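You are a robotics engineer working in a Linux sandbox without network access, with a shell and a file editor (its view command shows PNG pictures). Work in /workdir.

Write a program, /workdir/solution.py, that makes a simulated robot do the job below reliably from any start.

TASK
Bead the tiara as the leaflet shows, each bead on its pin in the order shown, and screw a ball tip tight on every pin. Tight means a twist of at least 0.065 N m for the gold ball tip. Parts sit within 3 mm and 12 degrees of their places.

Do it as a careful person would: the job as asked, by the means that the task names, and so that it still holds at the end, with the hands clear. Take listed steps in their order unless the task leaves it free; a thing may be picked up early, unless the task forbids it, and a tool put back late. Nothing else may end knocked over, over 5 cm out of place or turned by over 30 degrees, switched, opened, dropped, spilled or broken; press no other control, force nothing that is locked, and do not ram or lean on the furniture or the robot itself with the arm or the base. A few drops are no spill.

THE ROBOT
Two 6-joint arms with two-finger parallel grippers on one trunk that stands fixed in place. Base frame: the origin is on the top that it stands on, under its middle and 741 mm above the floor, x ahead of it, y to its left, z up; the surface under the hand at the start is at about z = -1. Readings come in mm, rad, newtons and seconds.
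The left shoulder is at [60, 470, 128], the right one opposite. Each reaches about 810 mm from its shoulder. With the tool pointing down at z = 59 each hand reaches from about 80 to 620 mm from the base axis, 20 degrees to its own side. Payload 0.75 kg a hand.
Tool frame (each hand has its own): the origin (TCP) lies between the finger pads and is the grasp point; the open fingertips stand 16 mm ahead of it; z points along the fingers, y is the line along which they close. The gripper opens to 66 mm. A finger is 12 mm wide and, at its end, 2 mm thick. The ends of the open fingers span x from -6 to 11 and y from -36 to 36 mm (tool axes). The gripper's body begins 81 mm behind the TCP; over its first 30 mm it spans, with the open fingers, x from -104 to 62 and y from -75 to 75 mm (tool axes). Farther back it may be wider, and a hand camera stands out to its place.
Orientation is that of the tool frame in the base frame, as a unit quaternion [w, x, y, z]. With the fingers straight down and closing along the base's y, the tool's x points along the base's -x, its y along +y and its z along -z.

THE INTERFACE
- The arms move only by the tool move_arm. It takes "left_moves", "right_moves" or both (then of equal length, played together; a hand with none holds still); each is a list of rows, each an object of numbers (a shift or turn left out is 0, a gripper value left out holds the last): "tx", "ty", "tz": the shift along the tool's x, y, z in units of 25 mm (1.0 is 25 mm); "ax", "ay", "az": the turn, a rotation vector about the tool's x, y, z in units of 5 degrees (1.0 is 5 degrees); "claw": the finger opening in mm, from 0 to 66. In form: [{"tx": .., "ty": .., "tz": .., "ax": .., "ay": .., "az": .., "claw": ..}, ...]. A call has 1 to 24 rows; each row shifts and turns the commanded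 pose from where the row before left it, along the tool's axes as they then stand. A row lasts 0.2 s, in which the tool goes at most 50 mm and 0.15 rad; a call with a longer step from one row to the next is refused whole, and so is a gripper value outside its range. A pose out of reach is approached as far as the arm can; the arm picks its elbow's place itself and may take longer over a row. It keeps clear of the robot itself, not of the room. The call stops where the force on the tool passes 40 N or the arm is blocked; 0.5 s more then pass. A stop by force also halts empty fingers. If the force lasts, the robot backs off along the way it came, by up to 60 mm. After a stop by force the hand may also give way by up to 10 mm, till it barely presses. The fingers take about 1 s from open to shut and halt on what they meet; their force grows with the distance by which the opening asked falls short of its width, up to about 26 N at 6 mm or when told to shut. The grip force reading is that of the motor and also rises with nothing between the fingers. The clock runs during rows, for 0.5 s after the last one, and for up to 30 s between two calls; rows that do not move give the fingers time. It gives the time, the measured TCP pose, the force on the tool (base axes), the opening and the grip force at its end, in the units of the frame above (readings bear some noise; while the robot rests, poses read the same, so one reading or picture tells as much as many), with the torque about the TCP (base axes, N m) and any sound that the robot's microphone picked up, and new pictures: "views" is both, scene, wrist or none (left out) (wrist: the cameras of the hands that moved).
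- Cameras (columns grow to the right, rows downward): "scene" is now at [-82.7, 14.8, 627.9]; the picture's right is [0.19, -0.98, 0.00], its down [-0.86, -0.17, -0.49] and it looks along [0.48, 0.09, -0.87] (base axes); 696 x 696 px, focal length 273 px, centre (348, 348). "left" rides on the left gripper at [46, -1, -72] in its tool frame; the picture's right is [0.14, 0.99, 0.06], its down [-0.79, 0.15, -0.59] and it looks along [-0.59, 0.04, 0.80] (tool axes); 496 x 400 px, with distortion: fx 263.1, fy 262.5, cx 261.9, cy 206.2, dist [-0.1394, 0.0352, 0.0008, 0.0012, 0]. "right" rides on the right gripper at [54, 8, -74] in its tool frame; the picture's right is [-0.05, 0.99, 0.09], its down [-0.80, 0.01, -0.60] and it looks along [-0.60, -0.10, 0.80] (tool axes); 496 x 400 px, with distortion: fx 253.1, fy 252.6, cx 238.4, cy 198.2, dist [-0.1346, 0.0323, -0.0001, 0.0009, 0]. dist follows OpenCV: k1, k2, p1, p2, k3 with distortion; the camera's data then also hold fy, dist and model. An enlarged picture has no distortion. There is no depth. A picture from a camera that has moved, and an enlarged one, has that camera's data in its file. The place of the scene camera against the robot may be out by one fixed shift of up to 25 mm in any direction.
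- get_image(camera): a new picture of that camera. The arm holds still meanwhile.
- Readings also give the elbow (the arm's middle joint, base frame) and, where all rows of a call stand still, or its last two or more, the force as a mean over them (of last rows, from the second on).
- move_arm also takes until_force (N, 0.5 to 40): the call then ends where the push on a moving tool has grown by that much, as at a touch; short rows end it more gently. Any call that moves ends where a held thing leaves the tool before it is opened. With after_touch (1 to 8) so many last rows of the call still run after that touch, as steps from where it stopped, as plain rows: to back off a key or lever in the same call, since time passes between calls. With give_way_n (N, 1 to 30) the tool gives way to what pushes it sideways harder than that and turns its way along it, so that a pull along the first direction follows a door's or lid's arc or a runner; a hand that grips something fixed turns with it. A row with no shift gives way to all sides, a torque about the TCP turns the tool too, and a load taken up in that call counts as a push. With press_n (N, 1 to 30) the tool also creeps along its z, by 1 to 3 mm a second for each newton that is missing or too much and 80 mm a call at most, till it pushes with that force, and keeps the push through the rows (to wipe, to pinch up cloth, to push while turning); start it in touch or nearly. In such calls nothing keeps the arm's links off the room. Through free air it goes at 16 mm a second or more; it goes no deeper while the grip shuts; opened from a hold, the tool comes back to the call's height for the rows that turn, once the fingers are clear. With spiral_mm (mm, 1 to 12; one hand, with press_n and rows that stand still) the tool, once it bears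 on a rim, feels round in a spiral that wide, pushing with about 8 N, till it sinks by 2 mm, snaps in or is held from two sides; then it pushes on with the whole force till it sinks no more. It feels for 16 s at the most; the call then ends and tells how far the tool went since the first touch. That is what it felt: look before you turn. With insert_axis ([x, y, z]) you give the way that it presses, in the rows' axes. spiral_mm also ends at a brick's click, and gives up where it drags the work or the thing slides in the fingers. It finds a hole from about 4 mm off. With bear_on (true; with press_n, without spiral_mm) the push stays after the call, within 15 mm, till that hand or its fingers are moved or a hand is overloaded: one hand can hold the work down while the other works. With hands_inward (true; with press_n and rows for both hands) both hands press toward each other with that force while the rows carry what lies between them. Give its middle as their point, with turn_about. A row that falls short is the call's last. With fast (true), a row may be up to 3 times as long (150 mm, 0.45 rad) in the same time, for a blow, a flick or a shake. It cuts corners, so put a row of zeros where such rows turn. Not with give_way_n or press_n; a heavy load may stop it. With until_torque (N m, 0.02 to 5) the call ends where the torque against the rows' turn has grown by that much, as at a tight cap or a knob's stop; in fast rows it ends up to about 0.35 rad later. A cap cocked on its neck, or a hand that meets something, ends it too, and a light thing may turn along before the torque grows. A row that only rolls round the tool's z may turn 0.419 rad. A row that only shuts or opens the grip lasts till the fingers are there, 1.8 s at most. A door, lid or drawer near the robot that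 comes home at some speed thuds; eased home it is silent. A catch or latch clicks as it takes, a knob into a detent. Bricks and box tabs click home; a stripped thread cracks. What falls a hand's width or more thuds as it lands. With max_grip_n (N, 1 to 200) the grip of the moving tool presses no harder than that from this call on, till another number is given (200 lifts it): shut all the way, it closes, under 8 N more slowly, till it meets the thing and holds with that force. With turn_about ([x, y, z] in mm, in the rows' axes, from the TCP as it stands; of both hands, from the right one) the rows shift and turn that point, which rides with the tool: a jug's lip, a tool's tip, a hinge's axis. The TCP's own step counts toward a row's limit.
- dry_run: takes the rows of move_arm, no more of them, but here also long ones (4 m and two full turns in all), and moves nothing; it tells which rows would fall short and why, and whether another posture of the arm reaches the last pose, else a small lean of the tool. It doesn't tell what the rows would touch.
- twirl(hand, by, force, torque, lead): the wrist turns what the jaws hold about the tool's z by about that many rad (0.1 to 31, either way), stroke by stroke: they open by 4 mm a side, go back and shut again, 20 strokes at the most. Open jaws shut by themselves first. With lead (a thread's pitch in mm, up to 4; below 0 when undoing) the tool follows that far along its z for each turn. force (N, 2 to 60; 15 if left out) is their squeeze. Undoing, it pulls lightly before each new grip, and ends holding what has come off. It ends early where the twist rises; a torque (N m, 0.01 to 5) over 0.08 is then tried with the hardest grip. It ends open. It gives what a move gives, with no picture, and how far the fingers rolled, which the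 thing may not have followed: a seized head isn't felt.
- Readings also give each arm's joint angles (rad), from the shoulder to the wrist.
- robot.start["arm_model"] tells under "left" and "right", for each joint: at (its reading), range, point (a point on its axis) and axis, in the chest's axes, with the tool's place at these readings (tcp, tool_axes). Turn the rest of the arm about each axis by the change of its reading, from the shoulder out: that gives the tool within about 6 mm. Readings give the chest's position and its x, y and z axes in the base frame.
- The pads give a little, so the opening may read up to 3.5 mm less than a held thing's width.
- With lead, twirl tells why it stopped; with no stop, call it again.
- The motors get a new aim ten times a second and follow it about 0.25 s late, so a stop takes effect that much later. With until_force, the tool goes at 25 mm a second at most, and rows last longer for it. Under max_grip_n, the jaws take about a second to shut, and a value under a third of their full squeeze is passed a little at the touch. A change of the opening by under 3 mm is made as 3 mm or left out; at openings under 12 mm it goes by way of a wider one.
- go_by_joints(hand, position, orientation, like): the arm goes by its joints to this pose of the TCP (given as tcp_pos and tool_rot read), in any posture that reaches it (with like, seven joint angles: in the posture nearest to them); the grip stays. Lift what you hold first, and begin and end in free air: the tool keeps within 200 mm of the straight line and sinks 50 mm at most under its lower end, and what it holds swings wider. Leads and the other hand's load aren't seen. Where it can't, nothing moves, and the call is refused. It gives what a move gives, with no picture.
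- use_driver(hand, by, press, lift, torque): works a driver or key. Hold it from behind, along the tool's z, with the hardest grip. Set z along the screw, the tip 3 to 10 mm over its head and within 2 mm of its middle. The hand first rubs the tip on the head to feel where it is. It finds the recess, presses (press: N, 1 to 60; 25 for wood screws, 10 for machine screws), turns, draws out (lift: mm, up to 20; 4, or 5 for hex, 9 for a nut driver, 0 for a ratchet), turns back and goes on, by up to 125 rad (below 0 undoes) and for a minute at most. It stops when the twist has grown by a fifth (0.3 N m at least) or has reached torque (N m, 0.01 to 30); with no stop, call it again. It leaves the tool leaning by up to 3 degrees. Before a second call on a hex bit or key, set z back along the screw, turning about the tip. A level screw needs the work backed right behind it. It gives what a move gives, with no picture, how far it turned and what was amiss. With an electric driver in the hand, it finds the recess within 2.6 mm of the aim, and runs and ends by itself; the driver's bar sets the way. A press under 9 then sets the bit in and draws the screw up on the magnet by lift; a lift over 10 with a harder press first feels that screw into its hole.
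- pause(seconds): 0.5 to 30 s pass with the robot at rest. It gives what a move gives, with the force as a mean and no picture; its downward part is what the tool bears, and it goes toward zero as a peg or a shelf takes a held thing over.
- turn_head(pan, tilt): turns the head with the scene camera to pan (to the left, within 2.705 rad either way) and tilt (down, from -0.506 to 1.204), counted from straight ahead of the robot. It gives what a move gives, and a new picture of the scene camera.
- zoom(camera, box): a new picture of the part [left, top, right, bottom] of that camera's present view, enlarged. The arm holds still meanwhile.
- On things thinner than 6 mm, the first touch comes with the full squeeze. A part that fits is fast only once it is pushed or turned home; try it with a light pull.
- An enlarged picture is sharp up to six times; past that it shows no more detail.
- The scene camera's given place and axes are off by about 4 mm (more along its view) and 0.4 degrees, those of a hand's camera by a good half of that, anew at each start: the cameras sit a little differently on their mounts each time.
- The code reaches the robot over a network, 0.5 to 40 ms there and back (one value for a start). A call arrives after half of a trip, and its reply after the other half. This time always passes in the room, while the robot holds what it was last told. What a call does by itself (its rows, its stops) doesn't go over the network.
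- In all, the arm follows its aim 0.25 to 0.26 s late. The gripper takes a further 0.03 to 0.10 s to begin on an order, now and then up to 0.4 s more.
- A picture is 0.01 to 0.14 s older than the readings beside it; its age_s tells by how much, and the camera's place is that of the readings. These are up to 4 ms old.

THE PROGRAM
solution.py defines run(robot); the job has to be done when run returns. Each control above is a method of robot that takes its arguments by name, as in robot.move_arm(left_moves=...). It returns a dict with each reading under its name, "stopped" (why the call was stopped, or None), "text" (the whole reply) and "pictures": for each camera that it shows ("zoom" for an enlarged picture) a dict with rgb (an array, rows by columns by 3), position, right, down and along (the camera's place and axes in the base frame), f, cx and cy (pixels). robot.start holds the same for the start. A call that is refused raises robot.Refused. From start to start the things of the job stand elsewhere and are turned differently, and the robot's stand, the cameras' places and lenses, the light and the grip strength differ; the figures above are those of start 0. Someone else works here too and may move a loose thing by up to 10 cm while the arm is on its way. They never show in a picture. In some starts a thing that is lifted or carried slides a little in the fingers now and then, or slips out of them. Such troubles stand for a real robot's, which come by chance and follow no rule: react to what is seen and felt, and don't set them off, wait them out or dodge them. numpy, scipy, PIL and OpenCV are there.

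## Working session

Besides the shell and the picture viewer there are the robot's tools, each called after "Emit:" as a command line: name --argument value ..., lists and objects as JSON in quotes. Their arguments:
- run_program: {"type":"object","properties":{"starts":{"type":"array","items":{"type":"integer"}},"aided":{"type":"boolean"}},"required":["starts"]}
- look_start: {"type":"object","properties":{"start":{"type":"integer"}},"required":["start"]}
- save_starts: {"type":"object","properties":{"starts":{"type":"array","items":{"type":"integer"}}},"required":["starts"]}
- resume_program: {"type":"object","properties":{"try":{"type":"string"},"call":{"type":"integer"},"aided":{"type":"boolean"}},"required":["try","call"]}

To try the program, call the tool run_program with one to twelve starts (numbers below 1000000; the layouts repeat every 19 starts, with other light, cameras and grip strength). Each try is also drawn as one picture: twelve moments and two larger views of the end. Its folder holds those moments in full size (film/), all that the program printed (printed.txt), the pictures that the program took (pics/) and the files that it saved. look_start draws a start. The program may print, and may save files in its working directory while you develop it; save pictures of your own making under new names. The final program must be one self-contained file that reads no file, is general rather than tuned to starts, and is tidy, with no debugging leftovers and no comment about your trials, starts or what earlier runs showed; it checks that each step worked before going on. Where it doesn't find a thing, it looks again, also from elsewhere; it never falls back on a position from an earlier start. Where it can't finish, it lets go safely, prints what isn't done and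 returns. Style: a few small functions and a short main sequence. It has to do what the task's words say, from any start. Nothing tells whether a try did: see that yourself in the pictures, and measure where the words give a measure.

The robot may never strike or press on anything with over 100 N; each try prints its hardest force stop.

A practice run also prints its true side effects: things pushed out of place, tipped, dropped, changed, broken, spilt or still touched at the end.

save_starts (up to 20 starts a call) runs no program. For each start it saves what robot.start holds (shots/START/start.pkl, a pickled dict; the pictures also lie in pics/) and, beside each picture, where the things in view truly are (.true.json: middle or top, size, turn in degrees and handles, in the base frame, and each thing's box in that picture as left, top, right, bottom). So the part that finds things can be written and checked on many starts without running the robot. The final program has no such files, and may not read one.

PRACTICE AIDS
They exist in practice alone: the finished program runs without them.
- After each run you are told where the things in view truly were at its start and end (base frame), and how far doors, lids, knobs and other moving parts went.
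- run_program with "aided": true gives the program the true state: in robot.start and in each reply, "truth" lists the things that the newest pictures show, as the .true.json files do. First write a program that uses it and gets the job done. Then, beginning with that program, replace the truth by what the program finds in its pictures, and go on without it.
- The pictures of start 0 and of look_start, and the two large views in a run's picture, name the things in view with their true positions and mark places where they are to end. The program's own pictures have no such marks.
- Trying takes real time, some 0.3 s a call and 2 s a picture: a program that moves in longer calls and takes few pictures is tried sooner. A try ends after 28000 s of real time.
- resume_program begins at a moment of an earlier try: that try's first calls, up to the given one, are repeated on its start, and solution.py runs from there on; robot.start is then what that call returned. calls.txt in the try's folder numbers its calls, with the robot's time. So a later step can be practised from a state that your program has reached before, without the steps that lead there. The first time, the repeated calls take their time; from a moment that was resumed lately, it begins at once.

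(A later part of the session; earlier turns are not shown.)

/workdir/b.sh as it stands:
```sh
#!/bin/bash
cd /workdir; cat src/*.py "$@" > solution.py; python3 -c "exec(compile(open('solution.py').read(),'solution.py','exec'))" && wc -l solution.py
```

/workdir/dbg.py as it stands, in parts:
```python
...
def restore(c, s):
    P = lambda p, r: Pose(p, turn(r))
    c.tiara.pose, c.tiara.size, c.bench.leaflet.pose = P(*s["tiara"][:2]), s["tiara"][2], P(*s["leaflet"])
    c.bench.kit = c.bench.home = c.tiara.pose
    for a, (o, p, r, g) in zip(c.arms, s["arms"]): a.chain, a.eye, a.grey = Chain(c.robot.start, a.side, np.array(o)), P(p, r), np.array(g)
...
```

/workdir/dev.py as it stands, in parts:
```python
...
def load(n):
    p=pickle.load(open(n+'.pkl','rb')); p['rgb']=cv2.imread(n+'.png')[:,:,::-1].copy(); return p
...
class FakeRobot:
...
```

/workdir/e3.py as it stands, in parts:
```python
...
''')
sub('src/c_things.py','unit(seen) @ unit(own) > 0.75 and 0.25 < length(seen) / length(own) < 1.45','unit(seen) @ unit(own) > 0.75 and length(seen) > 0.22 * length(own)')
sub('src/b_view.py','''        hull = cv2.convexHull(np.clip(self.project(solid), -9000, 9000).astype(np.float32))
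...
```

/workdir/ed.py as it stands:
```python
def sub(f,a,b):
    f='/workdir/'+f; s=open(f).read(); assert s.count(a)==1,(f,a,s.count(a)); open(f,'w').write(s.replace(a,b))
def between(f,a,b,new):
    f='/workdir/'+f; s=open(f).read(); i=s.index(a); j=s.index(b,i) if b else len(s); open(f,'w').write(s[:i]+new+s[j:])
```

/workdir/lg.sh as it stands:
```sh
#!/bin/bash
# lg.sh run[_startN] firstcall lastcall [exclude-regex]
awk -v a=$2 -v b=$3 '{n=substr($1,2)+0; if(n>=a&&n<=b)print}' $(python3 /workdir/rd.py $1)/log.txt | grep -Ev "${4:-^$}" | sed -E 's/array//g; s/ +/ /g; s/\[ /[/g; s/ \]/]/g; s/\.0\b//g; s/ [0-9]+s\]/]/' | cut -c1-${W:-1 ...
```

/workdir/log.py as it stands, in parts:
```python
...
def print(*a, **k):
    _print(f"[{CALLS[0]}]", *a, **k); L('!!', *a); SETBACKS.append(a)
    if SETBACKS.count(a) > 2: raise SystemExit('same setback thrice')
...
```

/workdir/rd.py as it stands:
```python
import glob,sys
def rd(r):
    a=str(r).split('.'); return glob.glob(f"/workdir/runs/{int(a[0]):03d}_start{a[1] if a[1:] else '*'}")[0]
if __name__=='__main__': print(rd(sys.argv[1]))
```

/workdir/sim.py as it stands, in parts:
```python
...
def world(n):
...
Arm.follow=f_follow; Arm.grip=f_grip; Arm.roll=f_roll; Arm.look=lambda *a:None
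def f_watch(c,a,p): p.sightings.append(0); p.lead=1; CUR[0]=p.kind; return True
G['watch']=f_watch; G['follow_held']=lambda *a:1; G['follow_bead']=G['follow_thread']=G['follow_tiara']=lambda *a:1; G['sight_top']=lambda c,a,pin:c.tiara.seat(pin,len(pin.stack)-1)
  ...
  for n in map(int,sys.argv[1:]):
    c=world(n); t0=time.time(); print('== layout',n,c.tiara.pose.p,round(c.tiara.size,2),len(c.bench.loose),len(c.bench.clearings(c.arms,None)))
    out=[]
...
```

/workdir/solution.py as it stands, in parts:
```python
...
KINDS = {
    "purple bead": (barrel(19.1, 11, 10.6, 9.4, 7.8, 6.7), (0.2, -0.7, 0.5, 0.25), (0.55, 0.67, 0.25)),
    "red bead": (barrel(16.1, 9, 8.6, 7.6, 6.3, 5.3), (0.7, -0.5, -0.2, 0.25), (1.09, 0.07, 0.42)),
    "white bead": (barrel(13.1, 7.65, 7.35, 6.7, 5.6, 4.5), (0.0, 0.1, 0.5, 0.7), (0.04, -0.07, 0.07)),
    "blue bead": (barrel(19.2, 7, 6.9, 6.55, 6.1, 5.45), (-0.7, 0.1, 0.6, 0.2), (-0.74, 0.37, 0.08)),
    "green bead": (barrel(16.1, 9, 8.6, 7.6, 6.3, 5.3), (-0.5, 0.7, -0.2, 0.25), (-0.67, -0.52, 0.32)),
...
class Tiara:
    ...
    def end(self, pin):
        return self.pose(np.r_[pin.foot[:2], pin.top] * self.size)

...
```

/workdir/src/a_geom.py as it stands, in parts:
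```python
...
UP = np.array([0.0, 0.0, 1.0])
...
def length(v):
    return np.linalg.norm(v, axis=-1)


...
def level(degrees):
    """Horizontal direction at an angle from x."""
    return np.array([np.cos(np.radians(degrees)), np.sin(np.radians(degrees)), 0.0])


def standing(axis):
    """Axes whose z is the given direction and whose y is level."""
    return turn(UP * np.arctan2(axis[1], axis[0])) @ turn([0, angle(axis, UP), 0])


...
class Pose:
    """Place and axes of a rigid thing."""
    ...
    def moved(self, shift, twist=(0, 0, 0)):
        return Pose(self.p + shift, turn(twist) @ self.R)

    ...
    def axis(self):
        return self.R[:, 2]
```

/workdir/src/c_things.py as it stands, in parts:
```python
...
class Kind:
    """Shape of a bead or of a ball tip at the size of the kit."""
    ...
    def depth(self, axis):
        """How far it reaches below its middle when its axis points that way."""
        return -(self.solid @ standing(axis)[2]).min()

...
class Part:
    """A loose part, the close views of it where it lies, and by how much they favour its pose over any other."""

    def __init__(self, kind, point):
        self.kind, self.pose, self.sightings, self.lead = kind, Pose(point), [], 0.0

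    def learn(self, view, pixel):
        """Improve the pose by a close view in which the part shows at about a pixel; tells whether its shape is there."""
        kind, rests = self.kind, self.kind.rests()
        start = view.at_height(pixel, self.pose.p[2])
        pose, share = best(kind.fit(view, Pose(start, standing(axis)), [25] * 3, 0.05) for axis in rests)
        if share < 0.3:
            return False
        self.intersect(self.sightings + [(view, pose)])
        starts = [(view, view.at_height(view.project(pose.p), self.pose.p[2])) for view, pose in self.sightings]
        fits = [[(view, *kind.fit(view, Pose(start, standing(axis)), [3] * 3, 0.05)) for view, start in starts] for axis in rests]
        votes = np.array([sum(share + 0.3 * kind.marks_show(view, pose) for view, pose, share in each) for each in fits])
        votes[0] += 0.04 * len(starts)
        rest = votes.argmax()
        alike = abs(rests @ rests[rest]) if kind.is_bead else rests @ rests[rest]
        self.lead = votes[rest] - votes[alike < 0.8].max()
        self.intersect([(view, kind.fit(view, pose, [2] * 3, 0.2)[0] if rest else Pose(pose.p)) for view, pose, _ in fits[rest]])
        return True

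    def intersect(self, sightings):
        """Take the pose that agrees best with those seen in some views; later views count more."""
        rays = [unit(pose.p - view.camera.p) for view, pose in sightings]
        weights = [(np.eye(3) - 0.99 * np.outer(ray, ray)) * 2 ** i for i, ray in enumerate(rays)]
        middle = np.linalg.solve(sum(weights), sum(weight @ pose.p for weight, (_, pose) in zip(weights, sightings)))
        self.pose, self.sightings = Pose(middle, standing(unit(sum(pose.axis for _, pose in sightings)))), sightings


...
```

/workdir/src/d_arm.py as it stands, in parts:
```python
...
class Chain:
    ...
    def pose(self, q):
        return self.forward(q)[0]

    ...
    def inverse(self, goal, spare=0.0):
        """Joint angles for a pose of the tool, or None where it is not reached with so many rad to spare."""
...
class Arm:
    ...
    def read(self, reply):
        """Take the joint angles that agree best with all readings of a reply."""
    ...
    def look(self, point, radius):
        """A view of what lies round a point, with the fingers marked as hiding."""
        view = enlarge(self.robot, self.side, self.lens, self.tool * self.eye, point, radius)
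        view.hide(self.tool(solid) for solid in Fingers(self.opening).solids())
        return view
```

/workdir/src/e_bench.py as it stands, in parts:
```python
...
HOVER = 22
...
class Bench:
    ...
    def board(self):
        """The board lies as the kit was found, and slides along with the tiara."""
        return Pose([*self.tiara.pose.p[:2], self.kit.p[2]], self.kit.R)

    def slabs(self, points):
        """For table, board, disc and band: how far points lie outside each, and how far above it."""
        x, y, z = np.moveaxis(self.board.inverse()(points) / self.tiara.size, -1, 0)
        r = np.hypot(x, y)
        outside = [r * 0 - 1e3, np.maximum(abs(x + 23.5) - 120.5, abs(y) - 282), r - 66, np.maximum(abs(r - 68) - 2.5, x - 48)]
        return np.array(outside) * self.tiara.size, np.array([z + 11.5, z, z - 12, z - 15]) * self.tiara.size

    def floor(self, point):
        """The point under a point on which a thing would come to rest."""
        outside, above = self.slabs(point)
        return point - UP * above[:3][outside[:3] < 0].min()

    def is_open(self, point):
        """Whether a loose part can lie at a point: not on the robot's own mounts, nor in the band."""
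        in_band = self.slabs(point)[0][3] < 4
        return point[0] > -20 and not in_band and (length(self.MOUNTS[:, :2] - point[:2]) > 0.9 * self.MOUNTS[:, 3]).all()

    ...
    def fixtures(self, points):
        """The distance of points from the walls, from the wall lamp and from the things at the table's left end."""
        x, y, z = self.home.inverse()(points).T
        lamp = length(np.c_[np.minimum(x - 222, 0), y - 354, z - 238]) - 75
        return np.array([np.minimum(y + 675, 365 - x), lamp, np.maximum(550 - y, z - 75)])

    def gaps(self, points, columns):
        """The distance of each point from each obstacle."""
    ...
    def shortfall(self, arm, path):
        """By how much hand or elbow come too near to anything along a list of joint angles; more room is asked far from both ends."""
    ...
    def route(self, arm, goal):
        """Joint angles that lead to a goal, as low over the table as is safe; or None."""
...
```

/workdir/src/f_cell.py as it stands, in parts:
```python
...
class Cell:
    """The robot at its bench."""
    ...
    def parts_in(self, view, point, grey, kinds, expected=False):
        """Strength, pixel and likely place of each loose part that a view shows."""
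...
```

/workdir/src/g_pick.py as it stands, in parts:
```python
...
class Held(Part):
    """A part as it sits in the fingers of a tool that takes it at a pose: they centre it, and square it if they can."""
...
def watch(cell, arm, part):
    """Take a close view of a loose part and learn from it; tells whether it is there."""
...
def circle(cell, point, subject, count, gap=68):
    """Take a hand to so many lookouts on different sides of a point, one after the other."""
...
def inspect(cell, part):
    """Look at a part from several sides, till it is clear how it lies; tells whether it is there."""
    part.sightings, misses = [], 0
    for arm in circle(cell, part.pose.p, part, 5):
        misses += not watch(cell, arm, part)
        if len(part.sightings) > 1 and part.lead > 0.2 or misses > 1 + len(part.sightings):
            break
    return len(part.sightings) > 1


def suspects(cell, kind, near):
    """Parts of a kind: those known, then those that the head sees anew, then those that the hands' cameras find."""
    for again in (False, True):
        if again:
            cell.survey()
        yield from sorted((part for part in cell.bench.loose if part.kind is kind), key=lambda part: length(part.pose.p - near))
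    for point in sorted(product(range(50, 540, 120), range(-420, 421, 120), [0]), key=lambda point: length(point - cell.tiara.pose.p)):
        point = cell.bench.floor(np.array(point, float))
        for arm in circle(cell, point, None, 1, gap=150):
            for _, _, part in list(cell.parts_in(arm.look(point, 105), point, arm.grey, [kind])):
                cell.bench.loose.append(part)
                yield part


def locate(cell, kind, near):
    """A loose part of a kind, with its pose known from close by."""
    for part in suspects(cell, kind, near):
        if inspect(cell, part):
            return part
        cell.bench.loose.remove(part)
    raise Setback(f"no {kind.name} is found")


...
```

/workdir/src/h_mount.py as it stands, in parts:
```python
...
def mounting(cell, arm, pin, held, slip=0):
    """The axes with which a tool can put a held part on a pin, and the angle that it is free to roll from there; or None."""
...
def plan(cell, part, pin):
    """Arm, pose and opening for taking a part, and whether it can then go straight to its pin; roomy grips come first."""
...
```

```bash
cd /workdir && python3 - <<'E'
from ed import *
sub('src/c_things.py','''    """A loose part, the close views of it where it lies, and by how much they favour its pose over any other."""''','''    """A loose part, the close views of it, how well its shape fits the best of them, and by how much its pose leads any other."""''')
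sub('src/c_things.py','self.sightings, self.lead = kind, Pose(point), [], 0.0','self.sightings, self.likeness, self.lead = kind, Pose(point), [], 0.0, 0.0')
sub('src/c_things.py','''            return False
        self.intersect(self.sightings''','''            return False
        self.likeness = max(self.likeness, share)
        self.intersect(self.sightings''')
between('src/g_pick.py','    part.sightings, misses = [], 0','def suspects','''    part.sightings, part.likeness, misses = [], 0.0, 0
    for arm in circle(cell, part.pose.p, part, 5):
        misses += not watch(cell, arm, part)
        if len(part.sightings) > 1 and part.likeness > 0.52 and part.lead > 0.2 or misses > 1 + len(part.sightings):
            break
    return len(part.sightings) > 1 and part.likeness > 0.52


''')
between('src/g_pick.py','            for _, _, part in list(cell.parts_in(arm.look(point, 105)','def locate','''            for strength, _, part in list(cell.parts_in(arm.look(point, 105), point, arm.grey, [kind], expected=True)):
                if strength > 0.3 and all(length(part.pose.p - other.pose.p) > 12 for other in cell.bench.loose):
                    cell.bench.loose.append(part)
                    yield part


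''')
sub('src/e_bench.py','''        """Whether a loose part can lie at a point: not on the robot's own mounts, nor in the band."""
        in_band = self.slabs(point)[0][3] < 4
        return point[0] > -20 and not in_band and (length(self.MOUNTS[:, :2] - point[:2]) > 0.9 * self.MOUNTS[:, 3]).all()''','''        """Whether a loose part can lie at a point: not in the band, its clips or a fixture, nor on the robot's own mounts."""
        taken = min(self.slabs(point)[0][3], *length(self.board(self.CLIPS * self.tiara.size) - point) - 7, self.fixtures(point[None]).min()) < 4
        return point[0] > -20 and not taken and (length(self.MOUNTS[:, :2] - point[:2]) > 0.9 * self.MOUNTS[:, 3]).all()''')
E
cat sim2.py sim3.py | head -60; (timeout 550 python3 sim.py 18 17 0 1 3 > s1.txt & timeout 550 python3 sim.py 4 5 6 8 9 > s2.txt; wait); cat s1.txt s2.txt
```

```text
from sim import *
NAMES=['table','board','disc','band','card','lamp','wall','pole']
def why(c,p):
    k=p.kind; out=[]; col=c.bench.columns(p)
    for a in c.arms:
        cl,m=a.cloud(span(k))
        for t in (range(-90,91,6) if k.is_bead else range(-138,139,6)):
            for site in [p.pose]+[Pose(p.pose.p,standing(-p.pose.axis))]*k.is_bead:
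                for spin in range(0,360,15):
                    R=site.R@pointing_down(spin,t); P=Pose(site.p-R@pinch(k,t),R)
                    if P.axis[2]>-.45 or abs(R[2,1])>.3: continue
                    g=c.bench.gaps(P(cl),col)-m; i,j=np.unravel_index(g.argmin(),g.shape)
                    if g.min()>-6: out.append((round(g.min(),1),a.side[0],t,spin,NAMES[i] if i<8 else 'col',cl[j].round().tolist(),a.chain.inverse(P) is not None and a.chain.inverse(P.moved(UP*22)) is not None))
    out.sort(key=lambda o:-o[0]); print('     reach',[o[:-1] for o in out if o[-1]][:3]); print('     not  ',[o[:-1] for o in out if not o[-1]][:2])
for n in map(int,sys.argv[1:]):
    c=world(n); L=c.bench.leaflet.pose
    for p in c.bench.loose:
        k=p.kind
        if k.name in('green bead','yellow bead'): continue
        ok=[(a.side[0],t) for a in c.arms for t in (range(-90,91,6) if k.is_bead else range(-138,139,6)) if holds(c,a,p,t)]
        if len(ok)>2: continue
        col=c.bench.columns(p); d=length(col[:,:2]-p.pose.p[:2])-col[:,3]-k.radius; o,ab=c.bench.slabs(p.pose.p)
        print(n,k.name,p.pose.p,p.pose.axis,ok,'in leaflet',L.inverse()(p.pose.p),'in board',c.bench.board.inverse()(p.pose.p)/c.tiara.size,'outside',o[1:],'cols',np.sort(d)[:2],flush=True); why(c,p)
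from sim import *
import sim
NAMES=['table','board','disc','band','card','lamp','wall','pole']
def dbg_route(s,arm,goal):
    try: return sim._sf(s,arm,goal)
    except Setback:
        cl,m=arm.cloud(arm.opening,laden=True); col=s.columns(None)
        def g(q):
            G=s.gaps(arm.chain.pose(q)(cl),col)-m; i,j=np.unravel_index(G.argmin(),G.shape); return f"{G.min():.0f}:{NAMES[i] if i<8 else 'col'}{cl[j].round().astype(int).tolist()}"
        a,b=arm.tool,arm.chain.pose(goal); print('from',a.p,a.axis,arm.q,g(arm.q),'\nto',b.p,b.axis,goal,g(goal))
        print(' up from start',[g(arm.raised(arm.q,r)) for r in(25,55,100,160)]); print(' up from goal',[g(arm.raised(goal,r)) for r in(25,55,100,160)])
        for w in arm.waypoints: print(' way',g(w),[round(min(s.shortfall(arm,[q,arm.raised(q,r),w]) for r in (0,25,55,100,160))) for q in(arm.q,goal)])
        raise
Bench.route=dbg_route
for n in map(int,sys.argv[1:]):
    c=world(n); print('==',n)
    for name,k in STEPS:
        pin=next(p for p in c.tiara.pins if p.name==name)
        try:
            G['put_on'](c,pin,c.kinds[k])
            for a in c.arms: withdraw(c,a)
        except Setback as e:
            print(name,k,e)
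            for a in c.arms: a.held=None; a.q=a.park
== layout 18 [236.94  53.49   3.  ] 0.95 17 30
== layout 4 [358.21  23.17   4.02] 1.02 16 52Traceback (most recent call last):
  File "/workdir/sim.py", line 70, in <module>
    G['mount'](c,G['fetch'](c,c.kinds[k],pin),pin); G['finish'](c,pin)
                 ~~~~~~~~~~^^^^^^^^^^^^^^^^^^
  File "/workdir/src/h_mount.py", line 85, in fetch
    part = locate(cell, kind, cell.tiara.pose(pin.foot * [1, 8, 0]))
  File "/workdir/src/g_pick.py", line 94, in locate
    for part in suspects(cell, kind, near):
                ~~~~~~~~^^^^^^^^^^^^^^^^^^
  File "/workdir/src/g_pick.py", line 86, in suspects
    for strength, _, part in list(cell.parts_in(arm.look(point, 105), point, arm.grey, [kind], expected=True)):
                             ~~~~^^^^^^^^^^^^^^^^^^^^^^^^^^^^^^^^^^^^^^^^^^^^^^^^^^^^^^^^^^^^^^^^^^^^^^^^^^^^^
  File "/workdir/src/f_cell.py", line 157, in parts_in
    view.hide([self.bench.leaflet.pose(self.bench.leaflet.solid), *self.tiara.worn()])
    ^^^^^^^^^
AttributeError: 'NoneType' object has no attribute 'hide'
Traceback (most recent call last):
  File "/workdir/sim.py", line 70, in <module>
    G['mount'](c,G['fetch'](c,c.kinds[k],pin),pin); G['finish'](c,pin)
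                 ~~~~~~~~~~^^^^^^^^^^^^^^^^^^
  File "/workdir/src/h_mount.py", line 85, in fetch
    part = locate(cell, kind, cell.tiara.pose(pin.foot * [1, 8, 0]))
  File "/workdir/src/g_pick.py", line 94, in locate
    for part in suspects(cell, kind, near):
                ~~~~~~~~^^^^^^^^^^^^^^^^^^
  File "/workdir/src/g_pick.py", line 86, in suspects
    for strength, _, part in list(cell.parts_in(arm.look(point, 105), point, arm.grey, [kind], expected=True)):
                             ~~~~^^^^^^^^^^^^^^^^^^^^^^^^^^^^^^^^^^^^^^^^^^^^^^^^^^^^^^^^^^^^^^^^^^^^^^^^^^^^^
  File "/workdir/src/f_cell.py", line 157, in parts_in
    view.hide([self.bench.leaflet.pose(self.bench.leaflet.solid), *self.tiara.worn()])
    ^^^^^^^^^
AttributeError: 'NoneType' object has no attribute 'hide'
```

```bash
cd /workdir && python3 - <<'E'
from ed import *
sub('sim.py','p.lead=1;','p.lead=p.likeness=1;')
sub('sim.py','''LOG=[]
''','''def mixed(seed):
    rng=np.random.default_rng(seed); c=world(seed%19); T=c.tiara; f='pics/kitparts.pkl'
    if not os.path.exists(f):
        pts=[]
        for n in range(19):
            w=world(n); pts+=[(p.kind.name,w.tiara.pose.inverse()(p.pose.p)/w.tiara.size,p.pose.axis[2]) for p in w.bench.loose if p.kind.name[0] not in 'gy']
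        pickle.dump(pts,open(f,'wb'))
    pts=pickle.load(open(f,'rb')); done=[p for p in c.bench.loose if p.kind.name[0] in 'gy']
    for p in [p for p in c.bench.loose if p not in done]:
        while True:
            xy=T.pose(pts[rng.integers(len(pts))][1]*T.size*[1,rng.choice([1,-1]),1]+rng.normal(0,4,3)); az=rng.choice([q[2] for q in pts if q[0]==p.kind.name]); ax=level(rng.uniform(0,360))*np.sqrt(max(1-az**2,0))+UP*az
            xy=c.bench.floor(xy)+UP*p.kind.depth(ax); o=c.bench.slabs(xy)[0]
            if c.bench.is_open(xy) and xy[0]>20 and not 0<o[1]<p.kind.reach and o[2]>16 and all(length((xy-q.pose.p)[:2])>30 for q in done) and c.bench.gaps(xy[None],c.bench.MOUNTS)[4,0]>p.kind.reach and length(c.bench.MOUNTS[1::2,:2]-xy[:2]).min()>140 and length(xy[:2])>70: break
        p.pose=Pose(xy,standing(ax) if az<.99 else np.eye(3)); done.append(p)
    return c
LOG=[]
''')
sub('sim.py',"    c=world(n); t0=time.time(); print(","    c=world(n) if n<19 else mixed(n); t0=time.time(); print(")
E
(timeout 570 python3 sim.py 18 17 0 1 3 > s1.txt & timeout 570 python3 sim.py 4 5 6 8 9 > s2.txt; wait); cat s1.txt s2.txt
```

```text
== layout 18 [236.94  53.49   3.  ] 0.95 17 30
purp:R0(14) | blue:L54(2) down[230,60,21;8] L0(11) | red :L0(12) | red :R-0(14) | blue:L-54(5) | whit:L0(10) | whit:L-0(10) | whit:L-0(11) | red :L-0(12) | blue:L-54(4) | ball:<sf-5,4> L66(6) <sf-1,4> down[210,60,20;16] L24(13) down[230,60,19;0] L0(13) arc60 13s | ball:R-0(12) arc60 | ball:R0(12) arc270 | ball:L-0(7) arc270 | ball:R0(9) arc270
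time 44
== layout 17 [334.01 -33.37   7.74] 1.07 16 55
purp:R0(16) | blue:L-54(8) | red :L0(14) | red :R-6(8) | blue:R-60(2) | whit:R0(14) | whit:L0(14) | whit:<sf-11,4> L0(14) | red :L0(14) | blue:<sf0,4> LX-54(8) <sf1,3> down[330,-20,20;90] R-54(14) 18s | ball:L-0(14) arc75 | ball:R0(11) arc75 | ball:R0(14) arc270 | ball:L-0(14) arc270 | ball:L0(14) arc270
time 45
== layout 0 [357.02  44.61   9.68] 1.01 16 61
purp:R0(15) | blue:L-54(4) | red :L-6(10) | red :R0(5) | blue:R48(7) down[250,-20,10;8] L0(15) | whit:L-18(11) | whit:<sf-6,4> L24(18) | whit:L0(13) | red :R-0(13) | blue:L-54(3) | ball:L0(11) arc75 | ball:R0(13) arc75 | ball:R0(13) arc270 | ball:R6(9) down[350,20,20;0] L0(2) arc270 | ball:R-0(13) down[350,20,20;0] L-0(2) arc270
time 32
== layout 1 [314.18 102.47   1.29] 0.95 17 46
purp:L-0(15) | blue:L-60(6) down[230,20,10;8] L0(14) | red :L0(2) | red :R0(25) | blue:R-54(4) | whit:L6(9) | whit:L0(11) | whit:L0(4) | red :R18(12) | blue:L-60(1) | ball:L-0(12) arc75 | ball:<sf-5,4> R-72(22) down[230,20,8;16] R0(9) arc75 | ball:L102(1) down[230,20,7;106] L54(8) down[230,20,8;8] R0(9) arc270 9s | ball:L0(6) arc270 | ball:R-30(12) down[230,20,7;0] L0(12) arc270
time 39
== layout 3 [262.6  -23.12  11.05] 1.04 16 37
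purp:R-36(4) down[270,-20,22;0] R-0(16) | blue:L-54(8) | red :L-0(8) | red :R-0(16) | blue:R-54(9) | whit:R0(11) | whit:R0(13) | whit:R0(13) | red :L0(14) | blue:L42(29) | ball:L-0(14) arc75 | ball:R0(3) arc75 | ball:R0(14) arc270 | ball:L0(13) arc270 | ball:L0(14) arc270
time 25
== layout 4 [358.21  23.17   4.02] 1.02 16 52
purp:L0(15) | blue:R60(3) down[350,20,23;16] L0(11) | red :L0(13) | red :L0(7) | blue:R-48(12) | whit:R0(9) | whit:L-0(9) | whit:L-0(10) | red :<sf-8,4> L0(13) | blue:R60(11) | ball:L0(13) arc75 | ball:R0(13) arc75 | ball:R0(2) arc270 | ball:L0(11) arc270 | ball:L0(2) arc270
time 32
== layout 5 [342.66  49.77   7.  ] 1.03 17 52
purp:R0(15) | blue:L-60(9) | red :L-0(11) | red :R0(14) | blue:R-54(8) | whit:R-0(13) | whit:L0(11) | whit:L0(13) | red :L-0(16) | blue:R54(10) | ball:L0(13) arc75 | ball:R0(13) arc75 | ball:R0(13) arc270 | ball:L0(13) arc270 | ball:R0(6) arc270
time 25
== layout 6 [340.42 -11.13   4.7 ] 1.03 16 61
purp:L42(10) down[350,-20,22;0] R0(16) | blue:L-54(12) | red :L0(14) | red :R0(14) | blue:RX-90(13) down[350,-20,20;90] R-48(2) | whit:L-6(3) | whit:L-12(13) | whit:L6(13) | red :R-0(6) | blue:R60(6) | ball:L0(11) arc75 | ball:R0(13) arc90 | ball:R0(13) arc270 | ball:L0(12) arc270 | ball:R0(13) arc270
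time 28
== layout 8 [319.79  32.85   8.65] 0.99 16 45
purp:L0(14) | blue:L48(12) | red :L0(13) | red :R0(13) | blue:R-54(0) | whit:R0(13) | whit:L0(12) | whit:L0(13) | red :L0(13) | blue:RX66(12) down[310,40,19;90] L-60(1) | ball:L0(13) arc60 | ball:R0(13) arc60 | ball:R0(13) arc270 | ball:L0(13) arc255 | ball:R0(13) arc270
time 26
== layout 9 [293.3  -67.83   5.02] 1.02 16 44
purp:L0(15) | blue:L-54(9) | red :L-18(12) | red :R0(12) | blue:R-72(1) down[210,20,11;16] R0(15) | whit:R0(8) | whit:R-0(13) | whit:L0(7) | red :R0(13) | blue:L54(9) | ball:L-0(9) arc75 | ball:R0(10) arc90 | ball:R0(5) arc270 | ball:L0(13) arc270 | ball:L-24(13) down[290,-40,20;0] R0(6) arc270
time 31
```

```bash
cd /workdir && timeout 200 python3 sim.py 100 | cut -c1-400; (timeout 370 python3 sim.py $(seq 101 112) > s1.txt & timeout 370 python3 sim.py $(seq 121 132) > s2.txt; wait); cat s1.txt s2.txt | grep -oE "== layout [0-9]+|[a-z ]+:[^|]*!!!!![^|]*" 
```

```text
== layout 100 [342.66  49.77   7.  ] 1.03 17 55
purp:R-18(10) | blue:LX-90(10) down[350,20,20;90] R48(4) down[350,20,22;0] L0(14) 30s | red :L0(14) | red :L0(14) | blue:R-54(4) | whit:R0(6) | whit:R0(13) | whit:L0(8) | red :L0(13) | blue:L60(10) | ball:L0(11) arc75 | ball:R0(10) arc75 | ball:R0(9) arc270 | ball:L-0(12) arc270 | ball:L-0(13) arc270
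time 52
== layout 101
== layout 102
== layout 103
== layout 104
== layout 105
== layout 106
== layout 107
== layout 108
== layout 109
== layout 110
== layout 111
== layout 121
== layout 122
== layout 123
== layout 124
== layout 125
== layout 126
== layout 127
== layout 128
== layout 129
== layout 130
```

```bash
cd /workdir && python3 - <<'E'
from ed import *
between('src/e_bench.py','''        tried = []
        for via''','''            path = [arm.raised''','''        plain = product([[]] + [[q] for q in arm.waypoints], sorted(product((0, 25, 55, 100, 160), repeat=2), key=sum))
        picks, tried = np.random.default_rng(0).integers(3, size=(25, 6)), []
        for via, rises in [*plain, *(([np.choose(pick, [arm.q, q, goal])], (0, 55)) for pick in picks for q in arm.waypoints)]:
''')
E
cat > t1.py <<'E'
from col import *
exec(open('dbg.py').read().split('def state')[1].join(['def state','']).split('def resumed')[0])
d=rd('34.56'); c=Cell(FakeRobot(d+'/start.pkl')); s=pickle.load(open(d+'/step85.pkl','rb')); restore(c,s); c.kinds={k:Kind(k,c.tiara.size) for k in KINDS}
c.bench.loose=[Part(c.kinds[n],p) for n,p in s['loose']]
part=min(c.bench.loose,key=lambda p:length(p.pose.p-[173,376,0])); part.pose=Pose([173.5,376.7,1.1],standing(level(0)))
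fx=c.bench.fixtures; c.bench.fixtures=lambda P:np.vstack([fx(P),length(c.bench.leaflet.pose.inverse()(P)-[60,350,300])-100])
for a in c.arms: a.q=a.park
arm,pose,op,direct=plan(c,part,c.tiara.pins[0])
arm.q=arm.chain.inverse(pose); arm.held=Held(part,arm.tool); arm.opening=11.4; c.bench.loose.remove(part); arm.q=arm.chain.inverse(pose.moved(UP*HOVER))
R,_=mounting(c,arm,c.tiara.pins[0],arm.held); goal=arm.chain.inverse(Pose(c.tiara.end(c.tiara.pins[0])+UP*28-R@arm.held.pose.p,R))
t=time.time(); p=c.bench.route(arm,goal); print(p,time.time()-t); print(c.bench.shortfall(arm,[arm.q]+p),[(arm.chain.pose(q).p,arm.chain.pose(q).axis) for q in p])
E
timeout 500 python3 t1.py
```

```text
[array([0.34, 0.05, 2.43, 0.26, 1.28, 0.21]), array([ 0.94,  0.05,  2.39,  0.  ,  1.39, -2.3 ]), array([ 0.73,  0.29,  1.8 ,  0.92,  1.49, -2.18]), array([ 0.73,  0.39,  1.86,  0.94,  1.39, -2.3 ])] 11.636187553405762
1.7773403666786862 [(array([183.22, 376.7 ,  30.87]), array([-0.59,  0.  , -0.81])), (array([146.88, 356.64,  43.89]), array([-0.33,  0.53, -0.78])), (array([213.58, 114.25, 137.17]), array([-0.7 , -0.4 , -0.59])), (array([213.58, 114.25,  82.17]), array([-0.7 , -0.4 , -0.59]))]
```

```bash
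cd /workdir && ./b.sh dbg.py log.py && df -h . | tail -1 && du -sh runs
```

```text
1593 solution.py
/dev/vda        252G  3.1G   79G   4% /
1.6G	runs
```

Emit:
run_program --starts '[75,38,39,41,42,44]' --aided true

```text
start 75: the program ran to its end; ended at 552 s after 281 calls; force stops 7, the hardest at 53 N; side effects: none; picture: runs/035_start75/film.png
truly, at the start (base frame, mm): large purple bead middle [313.0, -108.0, 12.0], turned -162.0 degrees; white bead middle [319.0, 8.0, 9.0], turned 166.0 degrees; red bead middle [60.0, -157.0, 0.0], turned -146.0 degrees; long blue bead middle [245.0, 276.0, 9.0], turned -131.0 degrees; red bead middle [106.0, 225.0, 10.0], turned 41.0 degrees; white bead middle [313.0, -24.0, 9.0], turned 17.0 degrees; red bead middle [183.0, 198.0, 10.0], turned -149.0 degrees; white bead middle [76.0, 129.0, -2.0], turned -45.0 degrees; long blue bead middle [148.0, 244.0, 9.0], turned -47.0 degrees; long blue bead middle [172.0, 376.0, -1.0], turned -180.0 degrees; gold ball tip middle [58.0, 88.0, -1.0], turned 88.0 degrees; gold ball tip middle [84.0, -85.0, 0.0], turned 129.0 degrees; gold ball tip middle [247.0, -92.0, 10.0], turned -123.0 degrees; gold ball tip middle [228.0, -49.0, 10.0], turned 29.0 degrees; gold ball tip middle [220.0, -206.0, 10.0], turned -172.0 degrees; green bead middle [137.0, 277.0, 10.0], turned -89.0 degrees
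truly, at the end (base frame, mm): large purple bead middle [171.0, 54.0, 30.0], turned -113.0 degrees; white bead middle [319.0, 8.0, 9.0], turned 166.0 degrees; red bead middle [60.0, -157.0, 0.0], turned -146.0 degrees; long blue bead middle [242.0, 275.0, 9.0], turned -169.0 degrees; red bead middle [106.0, 225.0, 10.0], turned 41.0 degrees; white bead middle [313.0, -24.0, 9.0], turned 17.0 degrees; red bead middle [183.0, 198.0, 10.0], turned -149.0 degrees; white bead middle [76.0, 129.0, -2.0], turned -45.0 degrees; long blue bead middle [148.0, 241.0, 9.0], turned -69.0 degrees; long blue bead middle [355.0, 153.0, -1.0], turned -89.0 degrees; gold ball tip middle [58.0, 88.0, -1.0], turned 88.0 degrees; gold ball tip middle [84.0, -85.0, 0.0], turned 129.0 degrees; gold ball tip middle [247.0, -92.0, 10.0], turned -123.0 degrees; gold ball tip middle [228.0, -49.0, 10.0], turned 29.0 degrees; gold ball tip middle [220.0, -206.0, 10.0], turned -172.0 degrees; green bead middle [137.0, 277.0, 10.0], turned -89.0 degrees
[97] blue bead for the left outer pin: the left arm was stopped in row 3 (left hand): the force on the tool passed its limit at 40 N (the readings are from after the stop); the commanded pose is now the measured one
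[119] blue bead for the left outer pin: the left arm was stopped in row 3 (left hand): the force on the tool passed its limit at 44 N (the readings are from after the stop); the commanded pose is now the measured one
[141] blue bead for the left outer pin: the left arm was stopped in row 3 (left hand): the force on the tool passed its limit at 45 N (the readings are from after the stop); the commanded pose is now the measured one
[161] blue bead for the left outer pin: the left arm was stopped in row 1 (left hand): the force on the tool passed its limit at 43 N (the readings are from after the stop); the commanded pose is now the measured one
[184] blue bead for the left outer pin: the left arm was stopped in row 1 (left hand): the force on the tool passed its limit at 51 N (the readings are from after the stop); the commanded pose is now the measured one
[205] blue bead for the left outer pin: the left arm was stopped in row 3 (left hand): the force on the tool passed its limit at 52 N (the readings are from after the stop); the commanded pose is now the measured one
[226] blue bead for the left outer pin: the left arm was stopped in row 4 (left hand): the force on the tool passed its limit at 53 N (the readings are from after the stop); the commanded pose is now the measured one
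[278] blue bead for the left outer pin: the blue bead is not seen on the left outer pin
[278] Stopped: it was tried too often
[281] Not done: blue bead on the left outer pin, red bead on the left inner pin, red bead on the right inner pin, blue bead on the right outer pin, white bead on the right inner pin, white bead on the centre pin, white bead on the left inner pin, red bead on the centre pin, blue bead on the centre pin, ball tip on the left inner pin, ball tip on the right inner pin, ball tip on the right outer pin, ball tip on the left outer pin, ball tip on the centre pin

start 38: the program ran to its end; ended at 1330 s after 873 calls; force stops 0; side effects: none; picture: runs/035_start38/film.png
truly, at the start (base frame, mm): large purple bead middle [419.0, -142.0, 20.0], turned -102.0 degrees; white bead middle [57.0, 62.0, 6.0], turned 97.0 degrees; red bead middle [259.0, -202.0, 18.0], turned -107.0 degrees; long blue bead middle [401.0, 284.0, 17.0], turned -77.0 degrees; red bead middle [230.0, 42.0, 18.0], turned -126.0 degrees; white bead middle [327.0, 133.0, 17.0], turned -171.0 degrees; red bead middle [298.0, -212.0, 18.0], turned -147.0 degrees; white bead middle [205.0, 304.0, 17.0], turned -139.0 degrees; long blue bead middle [207.0, -105.0, 5.0], turned -49.0 degrees; long blue bead middle [182.0, 106.0, 6.0], turned -7.0 degrees; gold ball tip middle [304.0, -175.0, 18.0], turned -179.0 degrees; gold ball tip middle [466.0, -72.0, 18.0], turned 76.0 degrees; gold ball tip middle [417.0, -26.0, 18.0], turned -106.0 degrees; gold ball tip middle [463.0, -128.0, 18.0], turned 53.0 degrees; gold ball tip middle [432.0, 249.0, 18.0], turned -116.0 degrees; yellow bead middle [341.0, -196.0, 17.0], turned -84.0 degrees
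truly, at the end (base frame, mm): large purple bead middle [290.0, 42.0, 39.0], turned 178.0 degrees; white bead middle [290.0, 42.0, 55.0], turned 134.0 degrees; red bead middle [290.0, 42.0, 70.0], turned 174.0 degrees; long blue bead middle [331.0, 108.0, 39.0], turned 35.0 degrees; red bead middle [301.0, 83.0, 37.0], turned -83.0 degrees; white bead middle [304.0, 5.0, 52.0], turned 175.0 degrees; white bead middle [301.0, 82.0, 52.0], turned 173.0 degrees; long blue bead middle [290.0, 43.0, 87.0], turned -147.0 degrees; gold ball tip middle [304.0, 5.0, 66.0], turned -135.0 degrees; gold ball tip middle [290.0, 43.0, 105.0], turned 26.0 degrees; gold ball tip middle [331.0, 108.0, 56.0], turned 89.0 degrees; gold ball tip middle [336.0, -19.0, 56.0], turned 45.0 degrees; gold ball tip middle [301.0, 82.0, 66.0], turned 4.0 degrees; green bead middle [237.0, 273.0, 18.0], turned -85.0 degrees; yellow bead middle [341.0, -196.0, 17.0], turned -85.0 degrees; tiara band middle [343.0, 45.0, 56.0], turned -88.0 degrees
[741] ball tip for the left outer pin: the left arm was stopped in row 6 (left hand): the held thing left the tool; the commanded pose is now the measured one
[873] The tiara is finished.

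start 39: the program ran to its end; ended at 1278 s after 826 calls; force stops 0; side effects: none; picture: runs/035_start39/film.png
truly, at the start (base frame, mm): large purple bead middle [165.0, -76.0, 0.0], turned 35.0 degrees; white bead middle [201.0, 278.0, 8.0], turned 62.0 degrees; red bead middle [339.0, -224.0, -1.0], turned 33.0 degrees; long blue bead middle [336.0, 237.0, 8.0], turned 61.0 degrees; red bead middle [174.0, 24.0, -1.0], turned 167.0 degrees; white bead middle [361.0, 179.0, 8.0], turned 135.0 degrees; red bead middle [373.0, -147.0, 9.0], turned 104.0 degrees; white bead middle [264.0, 381.0, -3.0], turned -177.0 degrees; long blue bead middle [191.0, 216.0, 8.0], turned -5.0 degrees; long blue bead middle [220.0, -70.0, 8.0], turned -90.0 degrees; gold ball tip middle [247.0, 236.0, 9.0], turned -25.0 degrees; gold ball tip middle [148.0, 207.0, -2.0], turned 13.0 degrees; gold ball tip middle [426.0, 33.0, -2.0], turned 114.0 degrees; gold ball tip middle [224.0, 73.0, 9.0], turned -95.0 degrees; yellow bead middle [302.0, -126.0, 8.0], turned -84.0 degrees; tiara band middle [300.0, 101.0, 45.0], turned -84.0 degrees
truly, at the end (base frame, mm): large purple bead middle [246.0, 93.0, 29.0], turned 112.0 degrees; white bead middle [246.0, 93.0, 44.0], turned 67.0 degrees; long blue bead middle [282.0, 157.0, 29.0], turned 119.0 degrees; red bead middle [255.0, 130.0, 27.0], turned -125.0 degrees; white bead middle [261.0, 58.0, 41.0], turned 10.0 degrees; red bead middle [247.0, 93.0, 58.0], turned -108.0 degrees; white bead middle [255.0, 130.0, 41.0], turned -15.0 degrees; long blue bead middle [247.0, 94.0, 75.0], turned -130.0 degrees; long blue bead middle [293.0, 36.0, 29.0], turned -26.0 degrees; gold ball tip middle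 [255.0, 130.0, 55.0], turned -114.0 degrees; gold ball tip middle [282.0, 157.0, 45.0], turned 14.0 degrees; gold ball tip middle [293.0, 36.0, 45.0], turned 179.0 degrees; gold ball tip middle [247.0, 93.0, 91.0], turned -97.0 degrees; green bead middle [193.0, 313.0, 9.0], turned -84.0 degrees; tiara band middle [296.0, 97.0, 45.0], turned -85.0 degrees; tiara bead board middle [288.0, 95.0, 2.0], turned -84.0 degrees
[826] The tiara is finished.

start 41: the program ran to its end; ended at 1264 s after 809 calls; force stops 0; side effects: none; picture: runs/035_start41/film.png
truly, at the start (base frame, mm): large purple bead middle [109.0, -334.0, 10.0], turned 14.0 degrees; white bead middle [317.0, -268.0, 18.0], turned 68.0 degrees; red bead middle [260.0, 246.0, 20.0], turned 150.0 degrees; long blue bead middle [78.0, 129.0, 7.0], turned -127.0 degrees; red bead middle [69.0, -159.0, 8.0], turned -1.0 degrees; white bead middle [345.0, -127.0, 18.0], turned 99.0 degrees; red bead middle [291.0, 238.0, 20.0], turned -155.0 degrees; white bead middle [242.0, -245.0, 18.0], turned -111.0 degrees; long blue bead middle [128.0, -164.0, 18.0], turned 131.0 degrees; long blue bead middle [199.0, 257.0, 18.0], turned 11.0 degrees; gold ball tip middle [189.0, 82.0, 19.0], turned 53.0 degrees; gold ball tip middle [102.0, -221.0, 19.0], turned 138.0 degrees; gold ball tip middle [338.0, 203.0, 19.0], turned 50.0 degrees; gold ball tip middle [73.0, -269.0, 8.0], turned -80.0 degrees; gold ball tip middle [246.0, 202.0, 19.0], turned 164.0 degrees; yellow bead middle [208.0, -267.0, 18.0], turned -93.0 degrees
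truly, at the end (base frame, mm): large purple bead middle [191.0, -17.0, 41.0], turned 24.0 degrees; white bead middle [205.0, 24.0, 55.0], turned 117.0 degrees; red bead middle [205.0, 24.0, 39.0], turned 46.0 degrees; long blue bead middle [191.0, -17.0, 91.0], turned 11.0 degrees; red bead middle [202.0, -57.0, 39.0], turned -41.0 degrees; white bead middle [191.0, -17.0, 58.0], turned 134.0 degrees; red bead middle [191.0, -17.0, 73.0], turned 156.0 degrees; white bead middle [202.0, -56.0, 55.0], turned -47.0 degrees; long blue bead middle [233.0, -83.0, 41.0], turned -35.0 degrees; long blue bead middle [238.0, 48.0, 41.0], turned 28.0 degrees; gold ball tip middle [191.0, -16.0, 109.0], turned -63.0 degrees; gold ball tip middle [202.0, -56.0, 69.0], turned 17.0 degrees; gold ball tip middle [238.0, 48.0, 59.0], turned -47.0 degrees; gold ball tip middle [233.0, -84.0, 59.0], turned -107.0 degrees; gold ball tip middle [205.0, 23.0, 69.0], turned -27.0 degrees; green bead middle [173.0, 232.0, 20.0], turned -93.0 degrees
[809] The tiara is finished.

start 42: the program ran to its end; ended at 1129 s after 717 calls; force stops 0; side effects: none; picture: runs/035_start42/film.png
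truly, at the start (base frame, mm): large purple bead middle [434.0, 167.0, 14.0], turned 123.0 degrees; white bead middle [183.0, -7.0, 0.0], turned -31.0 degrees; red bead middle [313.0, 135.0, 13.0], turned 75.0 degrees; long blue bead middle [330.0, -131.0, 12.0], turned -7.0 degrees; red bead middle [457.0, 288.0, 13.0], turned -55.0 degrees; white bead middle [269.0, 208.0, 11.0], turned 142.0 degrees; red bead middle [372.0, 282.0, 13.0], turned -157.0 degrees; white bead middle [447.0, 68.0, 11.0], turned -60.0 degrees; long blue bead middle [292.0, -246.0, 12.0], turned -171.0 degrees; long blue bead middle [197.0, 36.0, 0.0], turned 106.0 degrees; gold ball tip middle [207.0, -190.0, 12.0], turned -37.0 degrees; gold ball tip middle [231.0, 41.0, 12.0], turned 116.0 degrees; gold ball tip middle [210.0, 237.0, 1.0], turned -29.0 degrees; gold ball tip middle [328.0, 179.0, 12.0], turned -158.0 degrees; gold ball tip middle [245.0, 0.0, 12.0], turned -106.0 degrees; tiara band middle [343.0, 25.0, 51.0], turned -97.0 degrees
truly, at the end (base frame, mm): large purple bead middle [289.0, 33.0, 34.0], turned 49.0 degrees; red bead middle [293.0, -7.0, 32.0], turned -139.0 degrees; long blue bead middle [289.0, 34.0, 83.0], turned -173.0 degrees; red bead middle [289.0, 34.0, 65.0], turned -107.0 degrees; white bead middle [308.0, 70.0, 47.0], turned 155.0 degrees; red bead middle [307.0, 70.0, 32.0], turned 49.0 degrees; white bead middle [289.0, 34.0, 50.0], turned -152.0 degrees; long blue bead middle [320.0, -38.0, 34.0], turned -11.0 degrees; gold ball tip middle [294.0, -7.0, 62.0], turned 92.0 degrees; gold ball tip middle [321.0, -38.0, 51.0], turned 55.0 degrees; gold ball tip middle [343.0, 90.0, 51.0], turned -174.0 degrees; gold ball tip middle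 [308.0, 70.0, 62.0], turned -34.0 degrees; gold ball tip middle [289.0, 34.0, 100.0], turned 127.0 degrees; green bead middle [286.0, 273.0, 13.0], turned -97.0 degrees; yellow bead middle [289.0, -214.0, 11.0], turned -97.0 degrees; tiara band middle [341.0, 24.0, 51.0], turned -100.0 degrees
[717] The tiara is finished.

start 44: the program ran to its end; ended at 1234 s after 781 calls; force stops 0; side effects: none; picture: runs/035_start44/film.png
truly, at the start (base frame, mm): large purple bead middle [163.0, 71.0, 4.0], turned -83.0 degrees; white bead middle [434.0, 203.0, 12.0], turned -115.0 degrees; red bead middle [176.0, -134.0, 2.0], turned -147.0 degrees; long blue bead middle [317.0, 255.0, 12.0], turned -157.0 degrees; red bead middle [205.0, -238.0, 13.0], turned 2.0 degrees; white bead middle [315.0, 85.0, 12.0], turned -177.0 degrees; red bead middle [200.0, 269.0, 13.0], turned 94.0 degrees; white bead middle [415.0, 28.0, 12.0], turned 68.0 degrees; long blue bead middle [438.0, -56.0, 12.0], turned 148.0 degrees; long blue bead middle [220.0, -92.0, 12.0], turned 163.0 degrees; gold ball tip middle [297.0, 132.0, 13.0], turned -1.0 degrees; gold ball tip middle [380.0, -249.0, 13.0], turned 156.0 degrees; gold ball tip middle [365.0, 88.0, 13.0], turned 10.0 degrees; gold ball tip middle [253.0, -301.0, 13.0], turned -137.0 degrees; gold ball tip middle [196.0, 9.0, 13.0], turned 73.0 degrees; tiara band middle [325.0, -11.0, 52.0], turned -90.0 degrees
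truly, at the end (base frame, mm): large purple bead middle [269.0, -6.0, 34.0], turned -147.0 degrees; white bead middle [284.0, 33.0, 48.0], turned -84.0 degrees; red bead middle [269.0, -6.0, 66.0], turned 124.0 degrees; long blue bead middle [317.0, 57.0, 34.0], turned 7.0 degrees; red bead middle [280.0, -46.0, 33.0], turned 51.0 degrees; white bead middle [269.0, -6.0, 51.0], turned -170.0 degrees; red bead middle [284.0, 33.0, 33.0], turned -9.0 degrees; white bead middle [280.0, -46.0, 48.0], turned 156.0 degrees; long blue bead middle [269.0, -6.0, 84.0], turned -173.0 degrees; long blue bead middle [311.0, -73.0, 34.0], turned -35.0 degrees; gold ball tip middle [283.0, 33.0, 63.0], turned 26.0 degrees; gold ball tip middle [311.0, -74.0, 52.0], turned 138.0 degrees; gold ball tip middle [317.0, 58.0, 52.0], turned 6.0 degrees; gold ball tip middle [280.0, -46.0, 63.0], turned 175.0 degrees; gold ball tip middle [270.0, -6.0, 102.0], turned 126.0 degrees; green bead middle [238.0, 235.0, 13.0], turned -90.0 degrees
[781] The tiara is finished.
```

```bash
cd /workdir; W=200 ./lg.sh 35.75 60 281 'learn|survey|reply' | head -60
```

```text
[62 v23] STEP purple bead centre
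[66 v25] plan right tilt 0 phi 0 open 30 direct 
[72 v26] take True (([3.6, 0. , 8.5]), 18.4, 30.8)
[74 v27] held 0.90 [3.5 -0.2 8.9] moved [-0.1 -0.2 0.4] lean 1 az 115 true[2.7 1.6 -0.3] tilt 0 yaw -117
[74 v27] tiara 0.60 moved [0.1 0.4 0.] -0.3 true[2.5 0.9 -0.3] tilt 0 yaw -89
[79 v27] enter 0 misses [0.2 0. -0.6] [1.5 -0.8 0.3] [0.2 0.3 1.6] F [0, -1.4, 1.6]
[81 v27] slide True [0.2 0.7 2.2] [-0.6 0.9 1.8] F [0, -1.8, 0.3]
[83 v28] top (([-0.3, 2.1, 0.]), 'in tool', ([2.5, -0.8, 10.8])) 0.61 true[3. 3.5 -0.2] tilt 0 yaw -114
[84 v28] STEP blue bead left outer
[90 v30] plan left tilt 31 phi -60 open 18 direct 
[93 v31] take False False
[93 v31] plan left tilt 37 phi -48 open 18 direct 
[97 v32] !! blue bead for the left outer pin: the left arm was stopped in row 3 (left hand): the force on the tool passed its limit at 40 N (the readings are from after the stop); the commanded pose i
[112 v41] plan left tilt 25 phi -66 open 18 stage 
[115 v42] take False False
[115 v42] plan left tilt 29 phi -60 open 18 direct 
[119 v43] !! blue bead for the left outer pin: the left arm was stopped in row 3 (left hand): the force on the tool passed its limit at 44 N (the readings are from after the stop); the commanded pose 
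[134 v52] plan left tilt 26 phi -66 open 18 stage 
[137 v53] take False False
[137 v53] plan left tilt 28 phi -60 open 18 direct 
[141 v54] !! blue bead for the left outer pin: the left arm was stopped in row 3 (left hand): the force on the tool passed its limit at 45 N (the readings are from after the stop); the commanded pose 
[156 v63] plan left tilt -32 phi 60 open 18 stage 
[161 v64] !! blue bead for the left outer pin: the left arm was stopped in row 1 (left hand): the force on the tool passed its limit at 43 N (the readings are from after the stop); the commanded pose 
[177 v73] plan left tilt 24 phi -71 open 24 stage CROSS
[179 v74] take False False
[179 v74] plan left tilt 37 phi -54 open 18 direct 
[184 v75] !! blue bead for the left outer pin: the left arm was stopped in row 1 (left hand): the force on the tool passed its limit at 51 N (the readings are from after the stop); the commanded pose 
[199 v84] plan left tilt 24 phi -70 open 24 stage CROSS
[201 v85] take False False
[201 v85] plan left tilt 28 phi -66 open 18 stage 
[205 v86] !! blue bead for the left outer pin: the left arm was stopped in row 3 (left hand): the force on the tool passed its limit at 52 N (the readings are from after the stop); the commanded pose 
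[220 v95] plan left tilt 24 phi -69 open 24 stage CROSS
[222 v96] take False False
[222 v96] plan left tilt 34 phi -60 open 18 direct 
[226 v97] !! blue bead for the left outer pin: the left arm was stopped in row 4 (left hand): the force on the tool passed its limit at 53 N (the readings are from after the stop); the commanded pose 
[241 v106] plan left tilt -36 phi 178 open 24 stage CROSS
[248 v107] take True (([6.7, 0. , 14.1]), 17.8, 31)
[251 v108] held 0.60 [6.1 0.6 13.3] moved [-0.6 0.6 -0.8] lean 92 az 121 true[1.8 -2.5 -1.5] tilt 87 yaw -143
[255 v108] set down [231.2 57.9 23.2] lean 92 az 122
[259 v110] plan left tilt 30 phi -60 open 18 direct 
[261 v111] take False False
[261 v111] plan left tilt 29 phi -60 open 18 direct 
[267 v112] take True (([2. , -0. , 17.1]), 11.2, 30.5)
[269 v113] held 0.51 [2.4 0. 17.3] moved [0.4 0. 0.2] lean 0 az 48 true[8.7 3.1 -0.6] tilt 179 yaw 65
[269 v113] tiara 0.61 moved [0.6 0.7 -0.1] -1.2 true[1.9 1. -0.1] tilt 0 yaw -91
[274 v113] enter 0 misses [0.1 -0.4 0.3] [0.4 -0.1 0.1] [0.7 0.1 -0.] F [0.1, -0.3, 1.4]
[276 v113] slide True [0.2 -0. 1.] [1.1 -0.8 -0.2] F [-1.5, 1.2, 0.9]
[278 v114] top None 0.25 None
[278 v114] !! blue bead for the left outer pin: the blue bead is not seen on the left outer pin
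[278 v114] !! Stopped: it was tried too often
[281 v114] !! Not done: blue bead on the left outer pin, red bead on the left inner pin, red bead on the right inner pin, blue bead on the right outer pin, white bead on the right inner pin, white bea
[281 v114] END
```

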